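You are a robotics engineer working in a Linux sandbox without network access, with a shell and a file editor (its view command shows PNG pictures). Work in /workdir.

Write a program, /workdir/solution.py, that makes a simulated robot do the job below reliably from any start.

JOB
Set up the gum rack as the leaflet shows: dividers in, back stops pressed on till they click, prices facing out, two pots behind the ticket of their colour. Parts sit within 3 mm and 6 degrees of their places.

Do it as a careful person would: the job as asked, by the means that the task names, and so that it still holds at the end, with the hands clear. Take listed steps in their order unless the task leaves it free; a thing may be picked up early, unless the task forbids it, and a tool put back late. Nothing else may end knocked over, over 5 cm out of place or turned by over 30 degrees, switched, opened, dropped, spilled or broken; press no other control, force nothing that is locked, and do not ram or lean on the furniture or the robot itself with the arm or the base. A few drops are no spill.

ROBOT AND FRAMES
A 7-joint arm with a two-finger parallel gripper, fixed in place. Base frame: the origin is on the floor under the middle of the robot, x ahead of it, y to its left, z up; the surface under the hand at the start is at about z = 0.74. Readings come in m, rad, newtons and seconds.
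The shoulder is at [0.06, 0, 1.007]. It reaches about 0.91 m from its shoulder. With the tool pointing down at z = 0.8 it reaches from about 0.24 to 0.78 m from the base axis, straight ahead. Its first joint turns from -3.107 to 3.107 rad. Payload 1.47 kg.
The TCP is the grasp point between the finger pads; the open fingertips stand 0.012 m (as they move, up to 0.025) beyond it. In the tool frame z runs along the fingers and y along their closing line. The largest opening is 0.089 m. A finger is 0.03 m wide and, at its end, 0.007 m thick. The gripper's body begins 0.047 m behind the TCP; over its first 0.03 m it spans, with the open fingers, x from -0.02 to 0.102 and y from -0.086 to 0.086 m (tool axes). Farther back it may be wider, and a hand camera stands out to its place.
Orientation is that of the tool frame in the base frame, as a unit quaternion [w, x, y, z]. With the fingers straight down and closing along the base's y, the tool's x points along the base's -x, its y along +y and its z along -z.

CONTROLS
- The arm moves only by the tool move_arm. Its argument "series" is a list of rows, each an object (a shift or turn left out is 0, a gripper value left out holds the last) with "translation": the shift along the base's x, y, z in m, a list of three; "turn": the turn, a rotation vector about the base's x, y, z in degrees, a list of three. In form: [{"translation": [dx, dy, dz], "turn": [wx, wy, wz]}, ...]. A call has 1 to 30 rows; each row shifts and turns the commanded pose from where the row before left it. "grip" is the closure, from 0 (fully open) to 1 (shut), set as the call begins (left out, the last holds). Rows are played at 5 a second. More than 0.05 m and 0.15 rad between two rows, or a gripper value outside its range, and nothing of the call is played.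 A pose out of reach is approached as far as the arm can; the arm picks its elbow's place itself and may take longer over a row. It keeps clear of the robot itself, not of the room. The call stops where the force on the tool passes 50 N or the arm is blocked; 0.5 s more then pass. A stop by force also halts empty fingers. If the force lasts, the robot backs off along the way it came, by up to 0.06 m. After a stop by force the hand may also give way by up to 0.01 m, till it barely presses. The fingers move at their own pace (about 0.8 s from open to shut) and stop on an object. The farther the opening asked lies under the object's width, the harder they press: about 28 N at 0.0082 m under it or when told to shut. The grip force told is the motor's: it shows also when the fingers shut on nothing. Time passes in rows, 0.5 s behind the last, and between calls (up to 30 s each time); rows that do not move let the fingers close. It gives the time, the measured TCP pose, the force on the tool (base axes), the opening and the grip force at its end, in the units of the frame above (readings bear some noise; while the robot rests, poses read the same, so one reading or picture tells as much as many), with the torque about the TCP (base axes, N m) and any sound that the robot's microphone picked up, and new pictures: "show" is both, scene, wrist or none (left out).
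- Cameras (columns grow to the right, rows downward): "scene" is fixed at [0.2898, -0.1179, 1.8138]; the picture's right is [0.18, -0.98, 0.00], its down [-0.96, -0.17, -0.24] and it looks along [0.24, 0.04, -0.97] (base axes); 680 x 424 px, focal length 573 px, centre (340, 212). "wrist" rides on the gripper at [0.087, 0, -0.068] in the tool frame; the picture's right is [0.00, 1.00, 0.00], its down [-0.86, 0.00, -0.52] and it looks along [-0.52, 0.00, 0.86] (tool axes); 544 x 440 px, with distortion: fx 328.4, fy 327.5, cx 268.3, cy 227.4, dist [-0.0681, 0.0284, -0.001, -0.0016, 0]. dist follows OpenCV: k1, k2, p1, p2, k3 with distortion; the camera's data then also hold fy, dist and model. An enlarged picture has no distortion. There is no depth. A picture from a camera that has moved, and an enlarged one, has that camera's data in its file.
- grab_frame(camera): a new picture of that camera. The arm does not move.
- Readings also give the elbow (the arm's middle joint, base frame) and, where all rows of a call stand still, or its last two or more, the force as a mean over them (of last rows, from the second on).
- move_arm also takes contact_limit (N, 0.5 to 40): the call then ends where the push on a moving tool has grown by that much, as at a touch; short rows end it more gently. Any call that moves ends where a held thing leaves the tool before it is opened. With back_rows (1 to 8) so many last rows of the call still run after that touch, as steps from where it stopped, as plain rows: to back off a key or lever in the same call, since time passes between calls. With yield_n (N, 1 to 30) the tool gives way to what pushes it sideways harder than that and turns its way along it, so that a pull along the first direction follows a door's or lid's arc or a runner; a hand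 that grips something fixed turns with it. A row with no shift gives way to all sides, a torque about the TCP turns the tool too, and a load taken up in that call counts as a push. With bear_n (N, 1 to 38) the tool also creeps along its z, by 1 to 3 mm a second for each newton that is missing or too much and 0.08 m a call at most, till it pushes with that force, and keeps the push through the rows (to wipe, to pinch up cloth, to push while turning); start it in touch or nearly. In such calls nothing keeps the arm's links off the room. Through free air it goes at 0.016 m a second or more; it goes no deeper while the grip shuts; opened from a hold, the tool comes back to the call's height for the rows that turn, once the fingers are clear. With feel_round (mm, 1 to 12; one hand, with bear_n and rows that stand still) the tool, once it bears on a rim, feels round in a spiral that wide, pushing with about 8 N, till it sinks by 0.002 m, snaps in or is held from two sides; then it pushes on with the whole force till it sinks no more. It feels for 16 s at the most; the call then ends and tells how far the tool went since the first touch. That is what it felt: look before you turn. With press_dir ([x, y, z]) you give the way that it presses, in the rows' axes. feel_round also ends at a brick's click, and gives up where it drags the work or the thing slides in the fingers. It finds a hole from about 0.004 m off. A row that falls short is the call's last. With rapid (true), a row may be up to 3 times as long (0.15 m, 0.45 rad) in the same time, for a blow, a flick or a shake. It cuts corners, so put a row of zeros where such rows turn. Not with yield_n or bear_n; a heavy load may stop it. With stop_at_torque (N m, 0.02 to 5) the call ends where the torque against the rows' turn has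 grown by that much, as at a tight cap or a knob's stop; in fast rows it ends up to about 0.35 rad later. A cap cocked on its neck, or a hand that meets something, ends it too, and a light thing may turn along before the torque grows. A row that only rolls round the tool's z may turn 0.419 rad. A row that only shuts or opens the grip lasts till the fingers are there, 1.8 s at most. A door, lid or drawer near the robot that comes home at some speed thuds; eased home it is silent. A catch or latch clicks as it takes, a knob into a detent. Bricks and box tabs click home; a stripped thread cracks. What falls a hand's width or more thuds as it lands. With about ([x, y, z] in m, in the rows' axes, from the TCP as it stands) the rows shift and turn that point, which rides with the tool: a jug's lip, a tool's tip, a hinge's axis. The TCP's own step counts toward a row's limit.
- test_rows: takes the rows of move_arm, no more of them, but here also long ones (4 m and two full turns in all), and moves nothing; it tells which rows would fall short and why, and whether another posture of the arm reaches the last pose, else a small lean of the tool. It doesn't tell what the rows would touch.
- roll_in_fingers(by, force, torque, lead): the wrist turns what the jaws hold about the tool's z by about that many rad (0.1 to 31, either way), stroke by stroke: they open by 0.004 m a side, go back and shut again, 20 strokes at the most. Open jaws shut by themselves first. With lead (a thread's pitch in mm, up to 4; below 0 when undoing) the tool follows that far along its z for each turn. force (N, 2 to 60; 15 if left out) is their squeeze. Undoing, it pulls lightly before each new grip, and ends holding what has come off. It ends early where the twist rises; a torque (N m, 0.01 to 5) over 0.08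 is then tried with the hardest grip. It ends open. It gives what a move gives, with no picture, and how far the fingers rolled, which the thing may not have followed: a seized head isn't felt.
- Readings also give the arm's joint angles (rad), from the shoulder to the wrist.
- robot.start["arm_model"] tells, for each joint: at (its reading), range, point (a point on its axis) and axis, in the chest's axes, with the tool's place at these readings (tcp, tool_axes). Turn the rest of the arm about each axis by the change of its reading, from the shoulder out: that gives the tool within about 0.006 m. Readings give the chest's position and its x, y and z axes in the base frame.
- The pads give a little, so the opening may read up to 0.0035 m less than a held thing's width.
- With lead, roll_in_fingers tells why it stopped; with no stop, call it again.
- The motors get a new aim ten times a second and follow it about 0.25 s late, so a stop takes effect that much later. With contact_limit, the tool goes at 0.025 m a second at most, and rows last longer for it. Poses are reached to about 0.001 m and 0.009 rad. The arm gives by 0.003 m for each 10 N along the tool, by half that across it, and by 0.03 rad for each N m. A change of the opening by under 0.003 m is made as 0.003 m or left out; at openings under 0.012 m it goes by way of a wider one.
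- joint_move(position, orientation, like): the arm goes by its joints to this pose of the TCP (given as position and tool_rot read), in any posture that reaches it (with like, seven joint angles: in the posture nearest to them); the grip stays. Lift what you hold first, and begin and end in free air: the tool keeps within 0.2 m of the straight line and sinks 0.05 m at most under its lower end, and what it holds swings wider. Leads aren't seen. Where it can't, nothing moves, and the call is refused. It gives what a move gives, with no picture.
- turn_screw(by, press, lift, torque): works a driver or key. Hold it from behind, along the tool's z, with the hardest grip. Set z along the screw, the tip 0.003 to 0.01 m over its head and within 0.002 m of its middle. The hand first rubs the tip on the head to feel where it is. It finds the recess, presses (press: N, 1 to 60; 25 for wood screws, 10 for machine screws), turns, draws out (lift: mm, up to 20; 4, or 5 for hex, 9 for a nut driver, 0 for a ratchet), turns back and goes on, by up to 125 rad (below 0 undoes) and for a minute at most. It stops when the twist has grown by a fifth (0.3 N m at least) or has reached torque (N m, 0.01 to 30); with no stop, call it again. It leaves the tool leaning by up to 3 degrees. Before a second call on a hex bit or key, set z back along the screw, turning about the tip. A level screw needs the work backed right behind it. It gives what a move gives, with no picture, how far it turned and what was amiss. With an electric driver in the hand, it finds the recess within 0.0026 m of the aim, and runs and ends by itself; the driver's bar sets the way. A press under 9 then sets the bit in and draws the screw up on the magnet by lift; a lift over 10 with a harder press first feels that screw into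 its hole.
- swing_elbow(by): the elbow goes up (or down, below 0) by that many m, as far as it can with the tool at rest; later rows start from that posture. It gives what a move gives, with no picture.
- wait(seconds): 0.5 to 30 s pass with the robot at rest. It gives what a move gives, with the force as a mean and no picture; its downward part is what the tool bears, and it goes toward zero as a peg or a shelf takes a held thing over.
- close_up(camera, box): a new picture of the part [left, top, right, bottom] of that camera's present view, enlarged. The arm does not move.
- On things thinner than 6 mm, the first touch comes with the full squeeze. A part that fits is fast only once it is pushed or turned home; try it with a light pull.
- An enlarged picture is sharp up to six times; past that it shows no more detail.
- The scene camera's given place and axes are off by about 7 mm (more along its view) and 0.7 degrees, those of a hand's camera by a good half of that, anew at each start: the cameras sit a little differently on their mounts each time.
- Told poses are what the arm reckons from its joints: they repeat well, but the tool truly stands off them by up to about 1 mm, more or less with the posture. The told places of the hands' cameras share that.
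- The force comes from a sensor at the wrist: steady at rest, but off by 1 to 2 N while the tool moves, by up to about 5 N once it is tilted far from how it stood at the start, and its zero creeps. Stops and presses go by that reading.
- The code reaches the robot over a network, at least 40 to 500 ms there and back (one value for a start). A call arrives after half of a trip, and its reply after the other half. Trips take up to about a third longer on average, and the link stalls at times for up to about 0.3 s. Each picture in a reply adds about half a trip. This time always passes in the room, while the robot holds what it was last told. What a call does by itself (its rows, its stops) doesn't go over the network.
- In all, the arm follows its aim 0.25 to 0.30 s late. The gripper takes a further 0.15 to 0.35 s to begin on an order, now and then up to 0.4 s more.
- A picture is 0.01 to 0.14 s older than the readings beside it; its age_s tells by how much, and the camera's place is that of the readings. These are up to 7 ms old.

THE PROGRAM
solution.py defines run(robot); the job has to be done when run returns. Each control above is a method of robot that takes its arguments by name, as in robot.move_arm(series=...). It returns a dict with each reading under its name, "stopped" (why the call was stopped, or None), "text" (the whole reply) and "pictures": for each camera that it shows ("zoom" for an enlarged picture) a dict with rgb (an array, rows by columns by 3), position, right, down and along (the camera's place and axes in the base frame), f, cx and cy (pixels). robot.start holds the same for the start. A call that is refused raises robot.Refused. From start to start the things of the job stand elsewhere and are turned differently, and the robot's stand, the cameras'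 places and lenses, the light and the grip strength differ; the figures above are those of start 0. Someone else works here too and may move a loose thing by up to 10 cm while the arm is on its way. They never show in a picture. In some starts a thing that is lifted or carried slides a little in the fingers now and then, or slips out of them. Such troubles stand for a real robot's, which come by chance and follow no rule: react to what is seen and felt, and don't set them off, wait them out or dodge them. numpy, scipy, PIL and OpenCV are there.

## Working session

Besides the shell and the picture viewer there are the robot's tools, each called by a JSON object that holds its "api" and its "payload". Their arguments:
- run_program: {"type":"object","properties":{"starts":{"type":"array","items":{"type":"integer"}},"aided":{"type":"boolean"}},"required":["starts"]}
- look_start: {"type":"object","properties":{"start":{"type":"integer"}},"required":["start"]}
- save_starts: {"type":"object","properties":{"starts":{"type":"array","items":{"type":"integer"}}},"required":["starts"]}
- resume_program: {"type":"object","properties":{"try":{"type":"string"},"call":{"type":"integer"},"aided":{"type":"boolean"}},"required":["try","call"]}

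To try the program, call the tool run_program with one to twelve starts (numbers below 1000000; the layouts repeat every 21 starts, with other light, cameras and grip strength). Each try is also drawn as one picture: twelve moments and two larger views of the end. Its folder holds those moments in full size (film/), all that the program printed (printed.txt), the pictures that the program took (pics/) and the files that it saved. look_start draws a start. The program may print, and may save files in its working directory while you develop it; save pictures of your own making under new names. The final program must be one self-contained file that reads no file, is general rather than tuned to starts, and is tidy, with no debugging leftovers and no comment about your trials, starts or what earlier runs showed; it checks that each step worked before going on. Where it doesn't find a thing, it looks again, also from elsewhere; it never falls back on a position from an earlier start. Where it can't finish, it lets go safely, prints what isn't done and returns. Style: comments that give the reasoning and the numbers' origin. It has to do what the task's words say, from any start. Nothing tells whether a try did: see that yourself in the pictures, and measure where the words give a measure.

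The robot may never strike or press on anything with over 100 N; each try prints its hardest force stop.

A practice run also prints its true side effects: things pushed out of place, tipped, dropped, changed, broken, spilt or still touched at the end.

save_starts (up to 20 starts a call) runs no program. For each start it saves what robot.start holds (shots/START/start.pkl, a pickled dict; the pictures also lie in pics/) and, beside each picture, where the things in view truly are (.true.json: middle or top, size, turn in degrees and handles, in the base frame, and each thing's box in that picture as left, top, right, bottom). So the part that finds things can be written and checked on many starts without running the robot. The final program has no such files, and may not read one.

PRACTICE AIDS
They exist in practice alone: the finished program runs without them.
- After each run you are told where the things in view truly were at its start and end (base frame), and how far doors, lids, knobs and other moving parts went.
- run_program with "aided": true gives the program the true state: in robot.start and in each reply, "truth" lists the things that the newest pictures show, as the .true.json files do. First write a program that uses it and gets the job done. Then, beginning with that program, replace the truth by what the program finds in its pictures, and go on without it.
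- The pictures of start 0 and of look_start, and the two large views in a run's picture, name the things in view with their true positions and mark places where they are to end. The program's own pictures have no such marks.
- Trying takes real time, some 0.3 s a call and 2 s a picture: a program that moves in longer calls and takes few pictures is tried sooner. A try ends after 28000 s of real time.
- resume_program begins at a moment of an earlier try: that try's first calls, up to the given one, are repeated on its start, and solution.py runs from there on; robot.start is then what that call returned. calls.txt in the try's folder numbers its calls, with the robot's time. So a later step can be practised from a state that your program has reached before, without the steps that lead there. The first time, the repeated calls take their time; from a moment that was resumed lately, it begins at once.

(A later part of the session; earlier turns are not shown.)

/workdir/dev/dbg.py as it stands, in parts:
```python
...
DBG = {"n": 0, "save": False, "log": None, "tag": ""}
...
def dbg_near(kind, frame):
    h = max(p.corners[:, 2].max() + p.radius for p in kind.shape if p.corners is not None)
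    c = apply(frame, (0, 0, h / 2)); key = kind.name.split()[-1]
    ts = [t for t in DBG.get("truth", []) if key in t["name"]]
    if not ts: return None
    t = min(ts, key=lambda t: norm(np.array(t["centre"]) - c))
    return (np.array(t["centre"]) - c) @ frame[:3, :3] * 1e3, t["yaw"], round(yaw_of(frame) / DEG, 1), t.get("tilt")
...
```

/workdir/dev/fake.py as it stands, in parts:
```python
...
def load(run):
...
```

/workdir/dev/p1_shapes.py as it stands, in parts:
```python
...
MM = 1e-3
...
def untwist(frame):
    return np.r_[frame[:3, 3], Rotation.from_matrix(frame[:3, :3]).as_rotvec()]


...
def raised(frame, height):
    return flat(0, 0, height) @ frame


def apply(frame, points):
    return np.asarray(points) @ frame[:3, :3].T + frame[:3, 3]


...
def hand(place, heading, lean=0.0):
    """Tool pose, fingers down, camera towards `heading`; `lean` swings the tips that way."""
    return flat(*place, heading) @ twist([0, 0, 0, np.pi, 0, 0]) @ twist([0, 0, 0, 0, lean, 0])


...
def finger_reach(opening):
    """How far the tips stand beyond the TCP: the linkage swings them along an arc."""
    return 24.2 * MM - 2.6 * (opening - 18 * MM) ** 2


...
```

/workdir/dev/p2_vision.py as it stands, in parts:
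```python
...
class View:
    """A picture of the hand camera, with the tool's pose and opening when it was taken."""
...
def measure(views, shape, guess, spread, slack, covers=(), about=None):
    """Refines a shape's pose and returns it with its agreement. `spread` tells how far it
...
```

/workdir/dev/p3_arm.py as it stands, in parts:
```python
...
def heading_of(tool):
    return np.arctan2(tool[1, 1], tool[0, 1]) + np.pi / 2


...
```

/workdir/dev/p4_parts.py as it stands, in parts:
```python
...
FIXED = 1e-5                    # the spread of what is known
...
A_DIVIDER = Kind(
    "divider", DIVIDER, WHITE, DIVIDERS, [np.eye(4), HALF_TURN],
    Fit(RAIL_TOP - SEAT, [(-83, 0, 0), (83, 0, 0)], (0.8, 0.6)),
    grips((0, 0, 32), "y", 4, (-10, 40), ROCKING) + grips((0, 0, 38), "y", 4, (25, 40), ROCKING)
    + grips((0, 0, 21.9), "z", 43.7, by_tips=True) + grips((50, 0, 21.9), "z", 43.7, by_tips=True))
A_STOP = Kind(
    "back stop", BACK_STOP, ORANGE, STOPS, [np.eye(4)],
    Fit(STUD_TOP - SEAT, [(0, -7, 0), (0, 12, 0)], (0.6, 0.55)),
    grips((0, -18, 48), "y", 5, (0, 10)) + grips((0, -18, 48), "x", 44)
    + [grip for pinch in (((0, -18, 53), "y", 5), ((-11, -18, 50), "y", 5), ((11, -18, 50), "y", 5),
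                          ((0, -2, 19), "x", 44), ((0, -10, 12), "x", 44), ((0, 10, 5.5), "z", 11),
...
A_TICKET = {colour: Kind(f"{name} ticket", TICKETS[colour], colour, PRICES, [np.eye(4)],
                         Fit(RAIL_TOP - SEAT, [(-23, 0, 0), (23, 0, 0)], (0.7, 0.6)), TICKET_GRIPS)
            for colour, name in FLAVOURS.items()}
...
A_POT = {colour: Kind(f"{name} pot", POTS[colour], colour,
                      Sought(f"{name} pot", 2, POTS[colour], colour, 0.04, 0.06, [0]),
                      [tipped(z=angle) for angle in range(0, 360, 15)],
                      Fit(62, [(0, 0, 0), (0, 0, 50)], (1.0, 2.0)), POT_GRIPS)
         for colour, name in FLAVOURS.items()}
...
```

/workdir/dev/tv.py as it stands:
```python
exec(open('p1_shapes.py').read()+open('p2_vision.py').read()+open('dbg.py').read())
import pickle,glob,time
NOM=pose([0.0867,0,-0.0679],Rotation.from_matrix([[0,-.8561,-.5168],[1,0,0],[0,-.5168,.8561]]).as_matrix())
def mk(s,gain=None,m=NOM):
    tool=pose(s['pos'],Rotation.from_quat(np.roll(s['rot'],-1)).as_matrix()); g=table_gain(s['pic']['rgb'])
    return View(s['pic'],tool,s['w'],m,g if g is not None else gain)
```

```bash
cd /workdir/dev && cat p5_scene.py dbg.py build.py ed.py sum.sh
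```

```text
# ---------------------------------------------------------------- the scene

class Scene:
    """What is known to stand on the table, and the looking that keeps it up to date."""

    def __init__(self, arm):
        self.arm = arm
        self.spots = {sought: [] for sought in ALL_SOUGHT}      # where things were last seen
        # The parts in the deck and in the stands, as (shape, pose in the holder's frame).
        self.inside = {sought: [(sought.part, slot) for slot in sought.slots]
                       for sought in ALL_SOUGHT}

    def frame(self, holder):
        return np.eye(4) if holder is None else self.spots[holder][0]

    def pose_of(self, goal):
        return self.frame(goal.holder) @ goal.seat @ goal.rest

    def filling(self, holder):
        return [piece for shape, place in self.inside[holder] for piece in moved(shape, place)]

    def things(self):
        """(shape, pose) of everything known."""
        return [(shape, spot @ place) for sought, spots in self.spots.items() for spot in spots
                for shape, place in [(sought.shape, np.eye(4))] + self.inside[sought]]

    def pieces(self):
        return [piece for shape, place in self.things() for piece in bodies(moved(shape, place))]

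    def forget(self, kind, part):
        """Strikes a part that is being worked on from the things that stand about."""
        for sought, spots in self.spots.items():
            if sought.shape is kind.shape:
                spots[:] = [spot for spot in spots if apart(spot, part) > 0.015]
            elif spots:
                self.inside[sought] = [
                    (shape, place) for shape, place in self.inside[sought]
                    if shape is not kind.shape or apart(spots[0] @ place, part) > 0.015]

    # ---- things that stand upright

    def search(self, view, sought, near=None):
        """(score, pose) of what may be the sought thing in a view, best first."""
        plan = Plan(view, self.arm.level, None if near is None else near[:2, 3],
                    0.5 if near is None else 0.16 + sought.size)
        filling = self.filling(sought)
        for piece in filling if sought.slots else ():
            piece.colour = OTHER
        in_deck = [place for shape, place in self.inside[THE_DECK] if shape is sought.shape]
        found = []
        for score, guess in plan.find(sought.shape + filling, sought.colour, sought.size,
                                      sought.height, sought.turns):
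            # Wood and orange also show on the floor, so the table has to lie round it.
            ring = np.c_[np.cos(ALL_ROUND), np.sin(ALL_ROUND), 0 * ALL_ROUND]
            around = view.labels_at(guess[:3, 3] + ring * (0.02 + 0.7 * sought.size))
            if ((around == TABLE).sum() < 0.2 * (around != UNSEEN).sum() or
                    any(apart(self.frame(THE_DECK) @ place, guess) < 0.015 for place in in_deck)):
                continue
            place, agreement = self.refine([view], sought, guess, 4 * MM)
            log("  cand", sought.name, place, score, agreement)  #DBG
            # A fallen stop or pot agrees with an upright one by up to 0.6.
            if agreement > (0.4 if sought.count == 1 else 0.67):
                found.append((score + agreement, place))
        return distinct(found, 0.6 * sought.size)

    def refine(self, views, sought, guess, slack):
        """Lays a thing that stands on the table on the edges in the views."""
        guess = flat(*guess[:2, 3], self.arm.level, yaw_of(guess))
        shape, covers = sought.shape, self.filling(sought)
        if any(part in POTS.values() for part, _ in self.inside[sought]):
            shape, covers = shape + covers, []      # pots hide most of the deck, so they count
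        spread = (0.01, 0.01, 0.7 * MM, 0.002, 0.002, 0.1 if len(sought.turns) > 1 else FIXED)
        return measure(views, shape, guess, spread, slack, moved(covers, guess))

    def survey(self, everywhere=False):
        """Looks over the table from above, and to the sides while something is missing."""
        arm, views = self.arm, []
        found = {sought: [] for sought in ALL_SOUGHT}
        left = {sought: sought.count - sum(shape is sought.shape for shape, _ in self.inside[THE_DECK])
                for sought in ALL_SOUGHT}
        side = 1 if arm.azimuth(arm.tool[:3, 3]) > 0 else -1
        for azimuth in np.array([40, 0, -40, -80, 80]) * side * DEG:
            if len(views) >= 3 and not everywhere and all(
                    sum(score > 1.3 for score, _ in found[each]) >= left[each] for each in found):
                break
            views.append(arm.go_and_look(arm.outlook(azimuth)))
            for sought in ALL_SOUGHT:
                found[sought] = distinct(found[sought] + self.search(views[-1], sought),
                                         0.6 * sought.size)
        for sought in ALL_SOUGHT:
            if found[sought] or sought.count > 1:
                self.spots[sought] = [place for _, place in found[sought][:left[sought]]]
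            log("survey", sought.name, *[x for item in found[sought] for x in item])  #DBG
        return views

    def visit(self, sought):
        """Goes to look at where such a thing was last seen, and surveys the table again if
        it is gone: (view, its pose now)."""
        for sweep in range(3):
            spots = self.spots[sought]
            for spot in sorted(spots, key=lambda spot: norm(spot[:2, 3])):
                view = self.arm.view(apply(spot, (0, 0, sought.height)))
                found = [place for score, place in self.search(view, sought, spot) if score > 1.1]
                others = [other for other in spots if other is not spot]
                if found:
                    place = min(found, key=lambda place: apart(place, spot))
                    log("  visit", sought.name, "MOVED" * int(apart(place, spot) > 0.015), apart(place, spot) / MM)  #DBG
                    spots[:] = [place] + [other for other in others if apart(other, place) > 0.03]
                    return view, place
                log("  visit", sought.name, "GONE")  #DBG
                if sought.count > 1:
                    spots[:] = others
            if sweep < 2:
                self.survey(everywhere=sweep > 0)
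        raise Trouble(f"no {sought.name} is to be seen")

    def see(self, holder, views, least=0.5):
        """Measures the deck or a stand anew. False if it is not where it was."""
        place, agreement = self.refine(views, holder, self.frame(holder), 3 * MM)
        log("  deck", place, agreement)  #DBG
        if agreement > least:
            self.spots[holder] = [place]
        return agreement > least

    def take_stock(self, stand):
        """Goes to see which part is in which slot of a stand."""
        view, place = self.visit(stand)
        kinds = [A_DIVIDER] if stand is DIVIDERS else A_TICKET.values()
        self.inside[stand] = []
        for slot, kind in itertools.product(stand.slots, kinds):
            part, agreement = measure([view], kind.shape, place @ slot,
                                      (MM, MM, FIXED, 0.04, FIXED, 0.01), 3 * MM,
                                      moved(stand.shape, place))
            log("  slot", kind.name, part, agreement, shows_colour(view, kind, part))  #DBG
            if agreement > 0.5 and shows_colour(view, kind, part):
                self.inside[stand].append((kind.shape, inv(place) @ part))

    def locate(self, kind):
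        """Where a part of this kind waits for its turn."""
        if not is_flat(kind):
            return Goal(None, self.visit(kind.source)[1], np.eye(4))
        for _ in range(2):
            self.take_stock(kind.source)
            goals = [Goal(kind.source, place, np.eye(4))
                     for shape, place in self.inside[kind.source] if shape is kind.shape]
            if goals:
                return min(goals, key=lambda goal: norm(self.pose_of(goal)[:2, 3]))
        raise Trouble(f"no {kind.name} is in its stand")

    def confirm(self, kind, goal):
        """Looks, from two sides if need be, whether a part is at a place: its pose, or None."""
        for attempt in range(2):
            x, y, _ = self.pose_of(goal)[:3, :3].T
            sides = ([-y], [y]) if is_ticket(kind) else ([y, -y], [x, -x])
            view = self.arm.view(apply(self.pose_of(goal), middle_of(kind.shape)), 0.26,
                                 sides[attempt])
            if goal.holder and not self.see(goal.holder, [view]):
                view = self.visit(goal.holder)[0]
            # One view cannot tell a higher part from a nearer one, so the height is taken as
            # known. In a slot, so is the place of the foot; there the part can only lean.
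            in_slot = is_flat(kind) and goal.holder
            spread = (MM, 0.3 * MM, 0.4 * MM, 0.05) if in_slot else (2 * MM, 2 * MM, 0.4 * MM, 0.005)
            covers = self.pieces()
            part, agreement = measure([view], kind.shape, self.pose_of(goal), spread + (0.01, 0.02),
                                      4 * MM, covers, about=self.frame(goal.holder) @ goal.seat)
            log("CONFIRM", kind.name, untwist(inv(self.pose_of(goal)) @ part) * 1e3, agreement, shows_colour(view, kind, part))  #DBG
            if agreement > 0.6 and shows_colour(view, kind, part):
                part = right_way_round([view], kind, part, covers) if is_ticket(kind) else part
                if part is not None:
                    return part
        return None

    # ---- parts that have fallen

    def hunt(self, kind, near=None):
        """The pose of a part that may lie anyhow: near a point, or else anywhere."""
        arm = self.arm
        alike = {ORANGE} if kind is A_STOP else {kind.colour, OTHER, *FLAVOURS}
        known = [piece for piece in self.pieces() if piece.colour in alike]
        known += moved(LEAFLET, arm.leaflet)
        start = arm.tool[:3, 3] if near is None else near
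        azimuths = sorted(np.arange(-80, 81, 32) * DEG, key=lambda a: abs(a - arm.azimuth(start)))
        tried = []
        for azimuth in [None] * (near is not None) + azimuths:
            view = (arm.view((*near[:2], arm.level), 0.34) if azimuth is None
                    else arm.go_and_look(arm.outlook(azimuth)))
            plan = Plan(view, arm.level + 0.015, ignoring=known)
            patches = plan.patches(kind.colour, 28 * MM if is_ticket(kind) else 6 * MM)
            log("HUNT", kind.name, azimuth, *[patch * 1e3 for patch in patches])  #DBG
            for patch in sorted(patches, key=lambda patch: norm(patch - start[:2]))[:3]:
                if norm(patch - arm.shoulder[:2]) < 0.9 and sum(
                        norm(patch - other) < 0.03 for other in tried) < 2:
                    tried.append(patch)
                    part = self.size_up(kind, np.r_[patch, plan.level], known)
                    if part is not None:
                        return part
        raise Trouble(f"no {kind.name} is to be found")

    def size_up(self, kind, centre, known):
        """The pose of a part near `centre`, from three sides; None if it is something else."""
        arm, views = self.arm, []
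        for angle in arm.azimuth(centre) + np.array([0, 120, -120]) * DEG:
            with contextlib.suppress(Trouble):
                views.append(arm.view(centre, 0.27, [(np.cos(angle), np.sin(angle), 0)]))
        dbg_stray(self, kind, centre, known, views)  #DBG
        return self.make_out(kind, centre, known, views) if len(views) > 1 else None

    def make_out(self, kind, centre, known, views):
        level, middle, covers = self.arm.level, middle_of(kind.shape), self.pieces()
        plans = [Plan(view, level, centre[:2], 0.2, ignoring=known) for view in views]
        for plan in plans if is_ticket(kind) else ():
            plan.patches(kind.colour, 28 * MM)      # fills in the label
        fits = []
        for score, part in attitudes(plans, kind.shape, centre):
            for slack in (6 * MM, 2 * MM):
                part, agreement = measure(views, kind.shape, part, (5 * MM,) * 3 + (0.1,) * 3,
                                          slack, covers, about=pose(apply(part, middle)))
            log("  attitude", part, score, agreement, heights(kind.shape, part)[0] / MM)  #DBG
            if heights(kind.shape, part)[0] > level - 3 * MM:
                fits.append((agreement + 0.5 * score, agreement, part))
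        _, agreement, part = max(fits, key=lambda item: item[0], default=(0, 0, None))
        if agreement < 0.55:
            return None
        # Most likely it rests on one of its faces, and on the table.
        level_part, level_agreement = measure(
            views, kind.shape, settled(kind.shape, part), (MM, MM, MM, FIXED, FIXED, 0.02), 2 * MM,
            covers, about=pose(apply(part, middle)))
        log("  settled", level_part, level_agreement, agreement, heights(kind.shape, level_part)[0] / MM)  #DBG
        if level_agreement > agreement - 0.1:
            above = heights(kind.shape, level_part)[0] - level
            part = raised(level_part, -above * (above < 3 * MM))
        return right_way_round(views, kind, part, covers) if is_ticket(kind) else part

    def bare_spots(self, near, radius):
        """A few bare places on the table, in easy reach and close to the point `near`."""
        arm, spots = self.arm, []
        for swing in np.array([0, 30, -30, 60, -60]) * DEG:
            azimuth = np.clip(arm.azimuth(near) + swing, -1.4, 1.4)
            plan = Plan(arm.go_and_look(arm.outlook(azimuth)), arm.level, cell=4 * MM)
            bare = cv2.morphologyEx((plan.labels == TABLE).astype(np.uint8), cv2.MORPH_CLOSE,
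                                    np.ones((2, 2)))
            rows, columns = np.nonzero(cv2.distanceTransform(bare, cv2.DIST_L2, 3) > radius / plan.cell)
            places = plan.corner + np.c_[columns, rows] * plan.cell
            places = places[np.abs(norm(places - arm.shoulder[:2], axis=1) - 0.485) < 0.135]
            spots = distinct(spots + [(-norm(place - near[:2]), flat(*place, arm.level))
                                      for place in places[::3]], 0.07)
            if len(spots) >= 3:
                break
        return [place for _, place in spots[:5]]

    # ---- getting ready

    def read_leaflet(self, views):
        """Places the leaflet, and returns the lanes' flavours as it shows them."""
        arm = self.arm
        for azimuth in np.array([20, -20, 60, -60, 0]) * DEG:
            arm.leaflet, length = find_leaflet(views, arm.level)
            orders = [read_lanes(view, arm.leaflet) for view in views if length > 0.3]
            log("leaflet", arm.leaflet, length, orders)  #DBG
            if any(orders):
                return next(filter(None, orders))
            views = views + [arm.go_and_look(arm.outlook(azimuth))]
        raise Trouble("the leaflet cannot be read")

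    def see_fingers(self):
        """Finds the camera's true place on the hand from the shut fingers, and returns the
        view. It may be 10 mm off its told place, so the fit starts from all over that range."""
        arm = self.arm
        azimuth = arm.azimuth(arm.tool[:3, 3])
        round_tips = np.vstack([grid([15], (-9, 9), (12, 22)), grid([15], (-4, 4), [26])])
        arm.grip(0)
        for turn in [azimuth] + sorted(np.arange(-70, 71, 20) * DEG, key=lambda a: abs(a - azimuth)):
            arm.travel(arm.outlook(turn))
            view = arm.look(3, apply(arm.tool, (0.015, 0, 0.012)))
            fits = []
            for shift in grid(range(-12, 13, 4), range(-12, 13, 4), [0]):
                start = arm.mount @ pose(shift)
                tips = Sight(view, SHUT_FINGERS, lambda x, start=start: inv(start @ pose(x)))
                x = fit([tips], [3 * MM] * 3, 2.5 * MM)
                fits.append((tips.agreement(x) - norm(x + shift), start @ pose(x)))
            agreement, mount = max(fits, key=lambda item: item[0])
            view.camera, view.blanked = view.tool @ mount, view.labels
            behind = view.labels_at(apply(view.tool, round_tips))
            log("fingers", agreement, behind, untwist(inv(arm.mount) @ mount) * 1e3)  #DBG
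            if agreement > 0.9 and DARK not in behind:      # black on black would mislead
                arm.mount = mount
                arm.grip(FULL_OPENING)
                return view
        raise Trouble("the fingers cannot be made out in the hand camera")

    def calibrate(self, fingers):
        """Finds the camera's true aim, and the table's height, from the deck seen from three
        sides together with the view of the fingers. False if these do not agree."""
        arm = self.arm
        deck, mount = self.visit(THE_DECK)[1], arm.mount
        middle = deck[:3, 3]
        # Unknown: the mount, the deck, and how far the tool stands off each told pose.
        spread = [2 * MM] * 3 + [0.007] * 3 + [0.01] * 3 + [0.001, 0.001, 0.05] + [0.3 * MM] * 9
        sights = [Sight(fingers, SHUT_FINGERS, lambda x: inv(mount @ twist(x[:6])))]
        for first, turn, lean, distance in ((12, 0, 10, 0.3), (15, -110, 0, 0.25), (18, 110, 0, 0.25)):
            ahead = pose(-apply(mount, (0, 0, distance)))
            options = [(abs(other - turn) * DEG,
                        hand(middle, arm.azimuth(middle) + other * DEG, lean * DEG) @ ahead)
                       for other in range(turn - 60, turn + 61, 10)]
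            _, tool = easiest(options, arm.strain)
            if tool is None:
                return False
            view = arm.go_and_look(tool, 1.2, middle)

            def place(x, first=first, tool=view.tool):
                camera = pose(x[first:first + 3]) @ tool @ mount @ twist(x[:6])
                return inv(camera) @ deck @ twist(x[6:12])

            sights.append(Sight(view, DECK, place, moved(view.in_hand, inv(deck) @ view.tool)))
        for slack in (5 * MM, 10 * MM, 15 * MM):
            x = fit(sights, spread, slack)
            log("calibrated", x[:6] * 1e3, np.array([s.agreement(x) for s in sights]), deck @ twist(x[6:12]))  #DBG
            dbg_fit(sights, x, 0)  #DBG
            if min(sight.agreement(x) for sight in sights) > 0.7:
                arm.mount, self.spots[THE_DECK] = mount @ twist(x[:6]), [deck @ twist(x[6:12])]
                arm.level = self.frame(THE_DECK)[2, 3]
                return True
        return False


DROPS = {}
DROPSEED = 0
DROPTILT = 0
DBG = {"n": 0, "save": False, "log": None, "tag": ""}
def log(*a):
    def f(v):
        if isinstance(v, np.ndarray) and v.shape == (4, 4):
            u = untwist(v); return "<" + " ".join(f"{x*1e3:.1f}" for x in u[:3]) + "|" + " ".join(f"{x/DEG:.1f}" for x in u[3:]) + ">"
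        if isinstance(v, np.ndarray): return "[" + " ".join(f"{x:.2f}" for x in v.ravel()) + "]"
        if isinstance(v, (float, np.floating)): return f"{v:.2f}"
        return str(v)
    s = " ".join(f(v) for v in a)
    if DBG["log"] is None: print(s)
    else: DBG["log"].write(s + "\n"); DBG["log"].flush()
def dbg_fit(sights, x, agreement):
    DBG["n"] += 1
    if DBG["log"] is not None or DBG["save"]:
        log("   fit", DBG["n"], x[:6] * 1e3, "agree", agreement, [len(s.points) for s in sights])
    if DBG["save"]:
        ims = []
        for s in sights:
            im = (255 * (s.view.rgb[:, :, ::-1] / 255) ** 0.7).astype(np.uint8); im = cv2.copyMakeBorder(im, 0, 600, 0, 0, 0)[:446].copy()
            ok = s.clear & (np.abs(s.misses(x)) < max(1.0, 0.3 * MM * s.scale))
            for u, o in zip(s.view.pixels(apply(s.place(x), s.points)), ok):
                cv2.circle(im, tuple(np.round(u).astype(int).tolist()), 1, (0, 255, 0) if o else (0, 0, 255), -1)
            ims.append(im)
        cv2.imwrite(f"{DBG['tag']}fit{DBG['n']:03d}.jpg", np.hstack(ims), [1, 80])
def dbg_start(robot):
    DBG["log"] = open("log.txt", "w"); DBG["save"] = True; DBG["truth"] = []; DBG["deck"] = None
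def dbg_reply(arm, reply):
    DBG["time"] = reply.get("time")
    if DBG["log"] is None: return
    t = reply.get("text", "")
    extra = {k: v for k, v in reply.items() if k not in ('stopped','text','time','position','tool_rot','contact_force','mean force','ft_torque','gripper_width','grip_force','joint angles','elbow','pictures','truth','arm_model','chest position','chest axes') and 'joints allow' not in k}
    log("      t", reply.get("time"), np.array(reply["position"]) * 1e3, "w", reply["gripper_width"] * 1e3, "F", np.array(reply["contact_force"]), "j", np.array(reply["joint angles"]), reply.get("stopped") or "", extra or "")
def dbg_truth(reply):
    if reply.get("truth") is not None: DBG["truth"] = [t for t in reply["truth"] if isinstance(t, dict)]
def dbg_near(kind, frame):
    h = max(p.corners[:, 2].max() + p.radius for p in kind.shape if p.corners is not None)
    c = apply(frame, (0, 0, h / 2)); key = kind.name.split()[-1]
    ts = [t for t in DBG.get("truth", []) if key in t["name"]]
    if not ts: return None
    t = min(ts, key=lambda t: norm(np.array(t["centre"]) - c))
    return (np.array(t["centre"]) - c) @ frame[:3, :3] * 1e3, t["yaw"], round(yaw_of(frame) / DEG, 1), t.get("tilt")
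def dbg_cmp(kind, frame):
    r = dbg_near(kind, frame)
    if r: log("    truth-est", *r)
def dbg_seat(kind, seat):
    d = [t for t in DBG.get("truth", []) if t["name"] == "lane deck"]
    if d:
        r = dbg_near(kind, flat(*d[0]["centre"][:2], 0.74, d[0]["yaw"] * DEG) @ seat)
        if r: log("    truth-seat", *r)
def dbg_dump(kind, views, anchor, arm):
    if not DBG.get("dump", True): return
    import pickle
    DBG["k"] = DBG.get("k", 0) + 1
    pics = [dict(v.picture, rgb=cv2.imencode(".png", v.picture["rgb"])[1]) for v in views]
    pickle.dump(dict(name=kind.name, pics=pics, tool=arm.tool, w=arm.opening, mount=arm.mount, gain=[v.gain for v in views], anchor=anchor, truth=DBG["truth"]), open(f"held{DBG['k']:03d}.pkl", "wb"))
def dbg_stray(scene, kind, centre, known, views):
    import pickle
    DBG["s"] = DBG.get("s", 0) + 1
    pics = [dict(v.picture, rgb=cv2.imencode(".png", v.picture["rgb"])[1]) for v in views]
    shapes = [DECK, DIVIDER, BACK_STOP, DIVIDER_STAND, TICKET_STAND, *TICKETS.values(), *POTS.values()]
    index = lambda shape: [s is shape for s in shapes].index(True)
    pickle.dump(dict(name=kind.name, pics=pics, tools=[v.tool for v in views], w=scene.arm.opening, mount=scene.arm.mount, gain=[v.gain for v in views], centre=centre, level=scene.arm.level,
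                     leaflet=scene.arm.leaflet, things=[(index(s), p) for s, p in scene.things()], truth=DBG["truth"]), open(f"stray{DBG['s']:03d}.pkl", "wb"))
    if views: cv2.imwrite(f"stray{DBG['s']:03d}.jpg", np.hstack([v.rgb[:, :, ::-1] for v in views]))
def dbg_drop(job, goal):
    """Forced drops for testing: DROPS maps the number of a take to how it is dropped."""
    DBG["takes"] = DBG.get("takes", 0) + 1
    key = job.kind.name.split()[-1]
    if key not in DROPS or DBG.setdefault("dropped", {}).get(key): return
    DBG["count" + key] = DBG.get("count" + key, 0) + 1
    rng = np.random.default_rng(int(abs(job.arm.tool[0, 3]) * 1e5) + DROPSEED)
    if rng.random() > 0.5 and DBG["count" + key] < 3: return
    DBG["dropped"][key] = True
    arm = job.arm
    a, b = arm.aloft(arm.tool), arm.aloft(job.over(goal, 0))
    t = rng.uniform(*DROPS[key])
    mid = a.copy(); mid[:3, 3] = a[:3, 3] * (1 - t) + b[:3, 3] * t
    mid = arm.within_reach(mid)
    if DROPTILT: mid = pose(mid[:3, 3]) @ tipped(*rng.uniform(-DROPTILT, DROPTILT, 2)) @ pose(axes=mid[:3, :3])
    job.traces = [goal] + job.traces[-1:]
    arm.follow([a, arm.aloft(mid)])
    log("FORCED DROP", key, t, arm.tool)
    arm.load = []
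    step = np.r_[unit(b[:3, 3] - a[:3, 3]) * 0.012, 0, 0, 0]
    arm.play([step] * 4, grip=float(1 - (arm.opening + 0.012) / FULL_OPENING))
    raise Slipped("forced")
import sys,re
src=''.join(open(f'/workdir/dev/{n}.py').read() for n in ('p1_shapes','p2_vision','p3_arm','p4_parts','p5_scene','p6_job'))
if 'final' in sys.argv:
    src=''.join(l for l in src.splitlines(True) if not l.rstrip().endswith('#DBG'))
else:
    src+=open('/workdir/dev/dbg.py').read()
open('/workdir/solution.py','w').write(src)
compile(src,'solution.py','exec'); print(len(src.splitlines()),'lines')
def sub(f,a,b):
    s=open(f).read(); assert s.count(a)==1,(f,a,s.count(a)); open(f,'w').write(s.replace(a,b))
def between(f,a,b,new):
    s=open(f).read(); i=s.index(a); j=s.index(b,i) if b else len(s); open(f,'w').write(s[:i]+new+s[j:])
#!/bin/bash
for d in "$@"; do echo; echo "== $d $(grep -h calibrated $d/log.txt | tail -1| cut -c12-80)"; grep "^take\|  down\|^DONE\|truth-seat\|TROUBLE\|  felt\|  deck\|pressed\|^put\|SLID\|DECK MOVED\|^CONFIRM\|^FOUND\|^HUNT\|FORCED\|MOVED\|GONE" $d/log.txt | sed 's/stopped in row.*got//' | awk '/^take/{printf " |%s%s:",substr($2,1,1) ($3~/^</?"":substr($3,1,1)),($NF>3?int($NF+.5):"")} /^  down/{printf " %.1f",$2} /  felt/{printf " FELT%.1f",$2} /pressed/{if($4!="")printf " p%s",$3; else if ($3==38) printf " NOSNAP"} /^put/{if($2!="deck")printf " REST-%s/%d",$2,$NF} /SLID/{printf " SLID%s,%s,%s/%s",$2,$4,$6,$8} /DECK MOVED/{printf " DECKMOVED"} /visit.*(MOVED|GONE)/{printf " [%s]",$0} /^  deck/{if($NF<0.6)printf " d%s",$NF} /^CONFIRM/{if($(NF-1)<0.75||$NF!="True")printf " C%s%s",$(NF-1),substr($NF,1,1)} /^HUNT/{printf " H"} /^FOUND/{printf " FOUND"} /FORCED/{printf " FORCED"} /^DONE/{sub(/DONE [a-z ]*\[/,""); if($1*$1+$2*$2>1.5)printf " I%.1f,%.1f",$1,$2} /truth-seat/{sub(/\[/,"");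 if($2*$2+$3*$3>4)printf " T%.1f,%.1f",$2,$3} /TROUBLE SLIP/{printf " SLIP"; next} /TROUBLE/{printf " %s",$0}'; echo; tail -n 3 $d/printed.txt | cut -c1-200; done; echo
```

```bash
cd /workdir/dev && sed -n 62,140p p2_vision.py; cat t3.py tk.py tstray.py; ls ../runs | tail -30
```

```text
            scale = 1 + r * (k1 + r * (k2 + r * k3))
            ray = np.stack([x * scale + 2 * p1 * x * y + p2 * (r + 2 * x * x),
                            y * scale + p1 * (r + 2 * y * y) + 2 * p2 * x * y], axis=-1)
        return ray * self.focal + self.middle

    def blank(self, labels, shape):
        """A copy of the labels with UNSEEN wherever a shape in the base frame shows."""
        labels, to_camera = labels.copy(), inv(self.camera)
        for piece in bodies(shape):
            points = apply(to_camera, np.vstack([piece.corners, piece.points]))
            points = points[points[:, 2] > 0.01]
            if len(points):
                hull = cv2.convexHull(self.pixels(points).round().astype(np.int32))
                cv2.fillConvexPoly(labels, hull, UNSEEN)
                cv2.polylines(labels, [hull], True, UNSEEN, 7)
        return labels

    def labels_at(self, points, ignoring=()):
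        """The colour labels at points in the base frame; UNSEEN behind the hand, and where
        the pieces to be ignored show."""
        labels = self.blank(self.blanked, ignoring)
        spots = self.pixels(apply(inv(self.camera), points)).round().astype(int)
        inside = ((spots >= 0) & (spots < self.size)).all(axis=-1)
        spots = np.clip(spots, 0, self.size - 1)
        return np.where(inside, labels[spots[..., 1], spots[..., 0]], UNSEEN).astype(np.uint8)


def sample(image, spots, method):
    spots = spots.astype(np.float32)
    return cv2.remap(image, spots[..., 0], spots[..., 1], method, borderMode=cv2.BORDER_REPLICATE)


# ---------------------------------------------------------------- measuring by edges

class Sight:
    """A shape in a view. place(x) is its pose in the camera's frame for the unknowns x;
    covers are pieces in the shape's own frame that may hide some of it."""

    def __init__(self, view, shape, place, covers=()):
        self.view, self.shape, self.place, self.covers = view, shape, place, list(covers)

    def outline(self, eye):
        """Visible outline points, the edges' ways, the ways out and the colours within."""
        found = []
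        for piece in self.shape:
            sight = eye - piece.points
            edge = ((piece.left * sight).sum(axis=1) > 0) != ((piece.right * sight).sum(axis=1) > 0)
            out = unit(np.cross(piece.ways, sight))
            out[((piece.left + piece.right) * out).sum(axis=1) < 0] *= -1
            points, ways, out = (a[edge] for a in (piece.points + piece.radius * out, piece.ways, out))
            # A drawn line lies on a face, so it is tested from just in front of that.
            probes = points + unit(eye - points) * (MM if piece.planes is None else 0)
            seen = np.ones(len(points), bool)
            for others, margin in ((self.shape, 0.2 * MM), (self.covers, 1.2 * MM)):
                for other in others:
                    if other is not piece:
                        seen[seen] = ~other.hides(probes[seen], eye, margin)
            found.append((points[seen], ways[seen], out[seen], np.full(seen.sum(), piece.colour)))
        return [np.concatenate(column) for column in zip(*found)]

    def match(self, x, slack):
        """Looks across the outline, up to `slack` to each side, for the picture's edges."""
        view, place = self.view, self.place(x)
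        points, ways, out, colours = self.outline(inv(place)[:3, 3])
        spots = view.pixels(apply(place, points))
        keep = ((spots > 5) & (spots < view.size - 6)).all(axis=1)
        points, ways, out, colours, spots = (a[keep] for a in (points, ways, out, colours, spots))
        self.points, self.edges, self.across = points, spots, np.zeros_like(spots)
        self.clear, self.scale, self.reach = np.zeros(len(points), bool), 1.0, 2.0
        if not len(points):
            return
        along = unit(view.pixels(apply(place, points + 1e-4 * ways)) - spots)
        across = along[:, ::-1] * (1, -1)
        across[((view.pixels(apply(place, points + 1e-4 * out)) - spots) * across).sum(axis=1) < 0] *= -1
        self.scale = view.focal[0] / np.median(apply(place, points)[:, 2])      # pixels a metre
        self.reach = np.clip(slack * self.scale, 2, 40)
        steps = np.arange(-np.ceil(self.reach) - 3, np.ceil(self.reach) + 3.1, 0.5)
        lines = spots[:, None] + steps[:, None] * across[:, None]
        tones = np.mean([sample(view.tones, lines + k * along[:, None], cv2.INTER_CUBIC)
exec(open('tv.py').read())
np.set_printoptions(precision=2,suppress=True,linewidth=150)
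def load(pattern,key):
    out=[]
    for f in sorted(glob.glob(pattern)):
        d=pickle.load(open(f,'rb'))
        if key in d['name']:
            vs=[View(dict(p,rgb=cv2.imdecode(p['rgb'],1)),d['tool'],d['w'],d['mount'],g) for p,g in zip(d['pics'],d['gain'])]
            out.append((f,d,vs))
    return out
if __name__=='__main__':
  L=load('../runs/010_start*/held*.pkl','pot')
  col={v:k for k,v in FLAVOURS.items()}
  # residuals by region with the anchor pose
  import collections
  R=collections.defaultdict(list)
  for f,d,vs in L:
    c=col[d['name'].split()[0]]; g=d['tool']@d['anchor']
    for i,v in enumerate(vs):
        s=Sight(v,POTS[c],lambda x,st=inv(v.camera)@g: st@twist(x),moved(finger_shape(v.opening),inv(g)@v.tool))
        s.match(np.zeros(6),2*MM); m=-s.misses(np.zeros(6))
        depth=apply(s.place(np.zeros(6)),s.points)[:,2]; m=m*depth/v.focal[0]*1e3
        q=apply(d['anchor'],s.points); 
        for name,sel in (('bottom mid',(s.points[:,2]<.003)&(abs(q[:,1])<.012)),('bottom side',(s.points[:,2]<.003)&(abs(q[:,1])>.016)),('side',(s.points[:,2]>.01)&(s.points[:,2]<.05)),('cap',s.points[:,2]>.07)):
            if (sel&s.clear).sum()>3: R[name,i].append(np.median(m[sel&s.clear]))
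  for k,v in R.items(): print(k,len(v),np.percentile(v,[10,50,90]))
import pickle,types,time,glob
exec(''.join(open(f'/workdir/dev/{n}.py').read() for n in ('p1_shapes','p2_vision','p3_arm','p4_parts','p5_scene','p6_job','dbg')))
np.set_printoptions(precision=2,suppress=True,linewidth=150)
rb=types.SimpleNamespace(start=pickle.load(open('/workdir/shots/3/start.pkl','rb')))
job=Job(rb); arm=job.arm
exec(open('/workdir/dev/tk.py').read())
import sys
KINDS={k.name:k for k in [A_DIVIDER,A_STOP,*A_TICKET.values(),*A_POT.values()]}
shapes = [DECK, DIVIDER, BACK_STOP, DIVIDER_STAND, TICKET_STAND, *TICKETS.values(), *POTS.values()]
verbose='-v' in sys.argv
if not verbose: log=lambda *a:None
for f in sys.argv[1:]:
    if f=='-v': continue
    d=pickle.load(open(f,'rb')); kind=KINDS[d['name']]
    views=[View(dict(p,rgb=cv2.imdecode(p['rgb'],1)),t,d['w'],d['mount'],g) for p,t,g in zip(d['pics'],d['tools'],d['gain'])]
    sc=job.scene; arm.level=d['level']; arm.leaflet=d['leaflet']; sc.things=lambda:[(shapes[i],p) for i,p in d['things']]
    alike = {ORANGE} if kind is A_STOP else {kind.colour, OTHER, *FLAVOURS}
    known=[p for p in sc.pieces() if p.colour in alike]+moved(LEAFLET,arm.leaflet)
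    DBG['truth']=d['truth']; t=time.time()
    part=sc.make_out(kind,d['centre'],known,views)
    if part is None: print(f[-28:],kind.name,'NONE',d['centre'].round(3)); continue
    r=dbg_near(kind,part)
    print(f[-28:],kind.name,'tilt %.1f low %.1f'%(tilt_of(part)/DEG,(heights(kind.shape,part)[0]-arm.level)*1e3),r and (r[0].round(1),r[1:]),'%.0fs'%(time.time()-t))
    DBG['save']=True; DBG['tag']='/workdir/dev/s_'; DBG['n']=sys.argv.index(f)-1
    _log=log; log=lambda *a:None
    measure(views,kind.shape,part,(1e-6,)*6,0.5*MM,sc.pieces()); DBG['save']=False; log=_log
007_start29
007_start30
007_start31
008_start4
009_start0
009_start1
009_start2
009_start3
009_start4
009_start5
010_start0
010_start1
010_start3
010_start6
010_start7
010_start8
011_start21
011_start22
011_start23
011_start24
011_start25
011_start26
011_start27
011_start28
011_start29
011_start30
011_start31
011_start6
012_start21
012_start22
```

```bash
cd /workdir/dev && export OMP_NUM_THREADS=1 OPENBLAS_NUM_THREADS=1 && cat > t4.py <<'E'
exec(open('/workdir/dev/tk.py').read())
import sys
log=lambda *a:None
KINDS={k.name:k for k in [A_DIVIDER,A_STOP,*A_TICKET.values(),*A_POT.values()]}
out=[]
for f in sorted(sum((glob.glob(p) for p in sys.argv[2:]),[])):
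    d=pickle.load(open(f,'rb')); kind=KINDS[d['name']]
    views=[View(dict(p,rgb=cv2.imdecode(p['rgb'],1)),d['tool'],d['w'],d['mount'],g) for p,g in zip(d['pics'],d['gain'])]
    DBG['truth']=d['truth']
    start=d['tool']@d['anchor']
    pinch=apply(d['tool'],(0,0,finger_reach(d['w'])-10*MM))
    about=hand(pinch,heading_of(d['tool']))
    firm=lambda g: measure(views,kind.shape,g,(MM,0.3*MM,0.4*MM,0.002,0.006,0.005),2*MM,about=about)
    sh=lambda p: untwist(inv(about)@p@inv(start)@about)
    p0,a0=firm(start); r0=dbg_near(kind,p0); rs=dbg_near(kind,start)
    H=[]
    for s in (0,3,6,9,12):
        p,a=measure(views,kind.shape,raised(start,-s*MM),(MM,FIXED,1.5*MM,FIXED,0.03,FIXED),2*MM,about=about)
        p,a=firm(p); r=dbg_near(kind,p)
        H.append((a,sh(p),r and r[0]))
    out.append(dict(f=f,name=kind.name,a0=a0,s0=sh(p0),r0=r0 and r0[0],rs=rs and rs[0],H=H))
pickle.dump(out,open(sys.argv[1],'wb'))
E
ls ../runs/011_start*/held*.pkl | wc -l; (time python3 t4.py h1.pkl '../runs/011_start2[1-6]/held*.pkl') 2>&1 | tail -3 & (python3 t4.py h2.pkl '../runs/011_start2[7-9]/held*.pkl' '../runs/011_start3*/held*.pkl' '../runs/011_start6/held*.pkl' '../runs/012_start*/held*.pkl') ; wait
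```

```text
181
real	0m38.663s
user	0m37.976s
sys	0m0.271s
```

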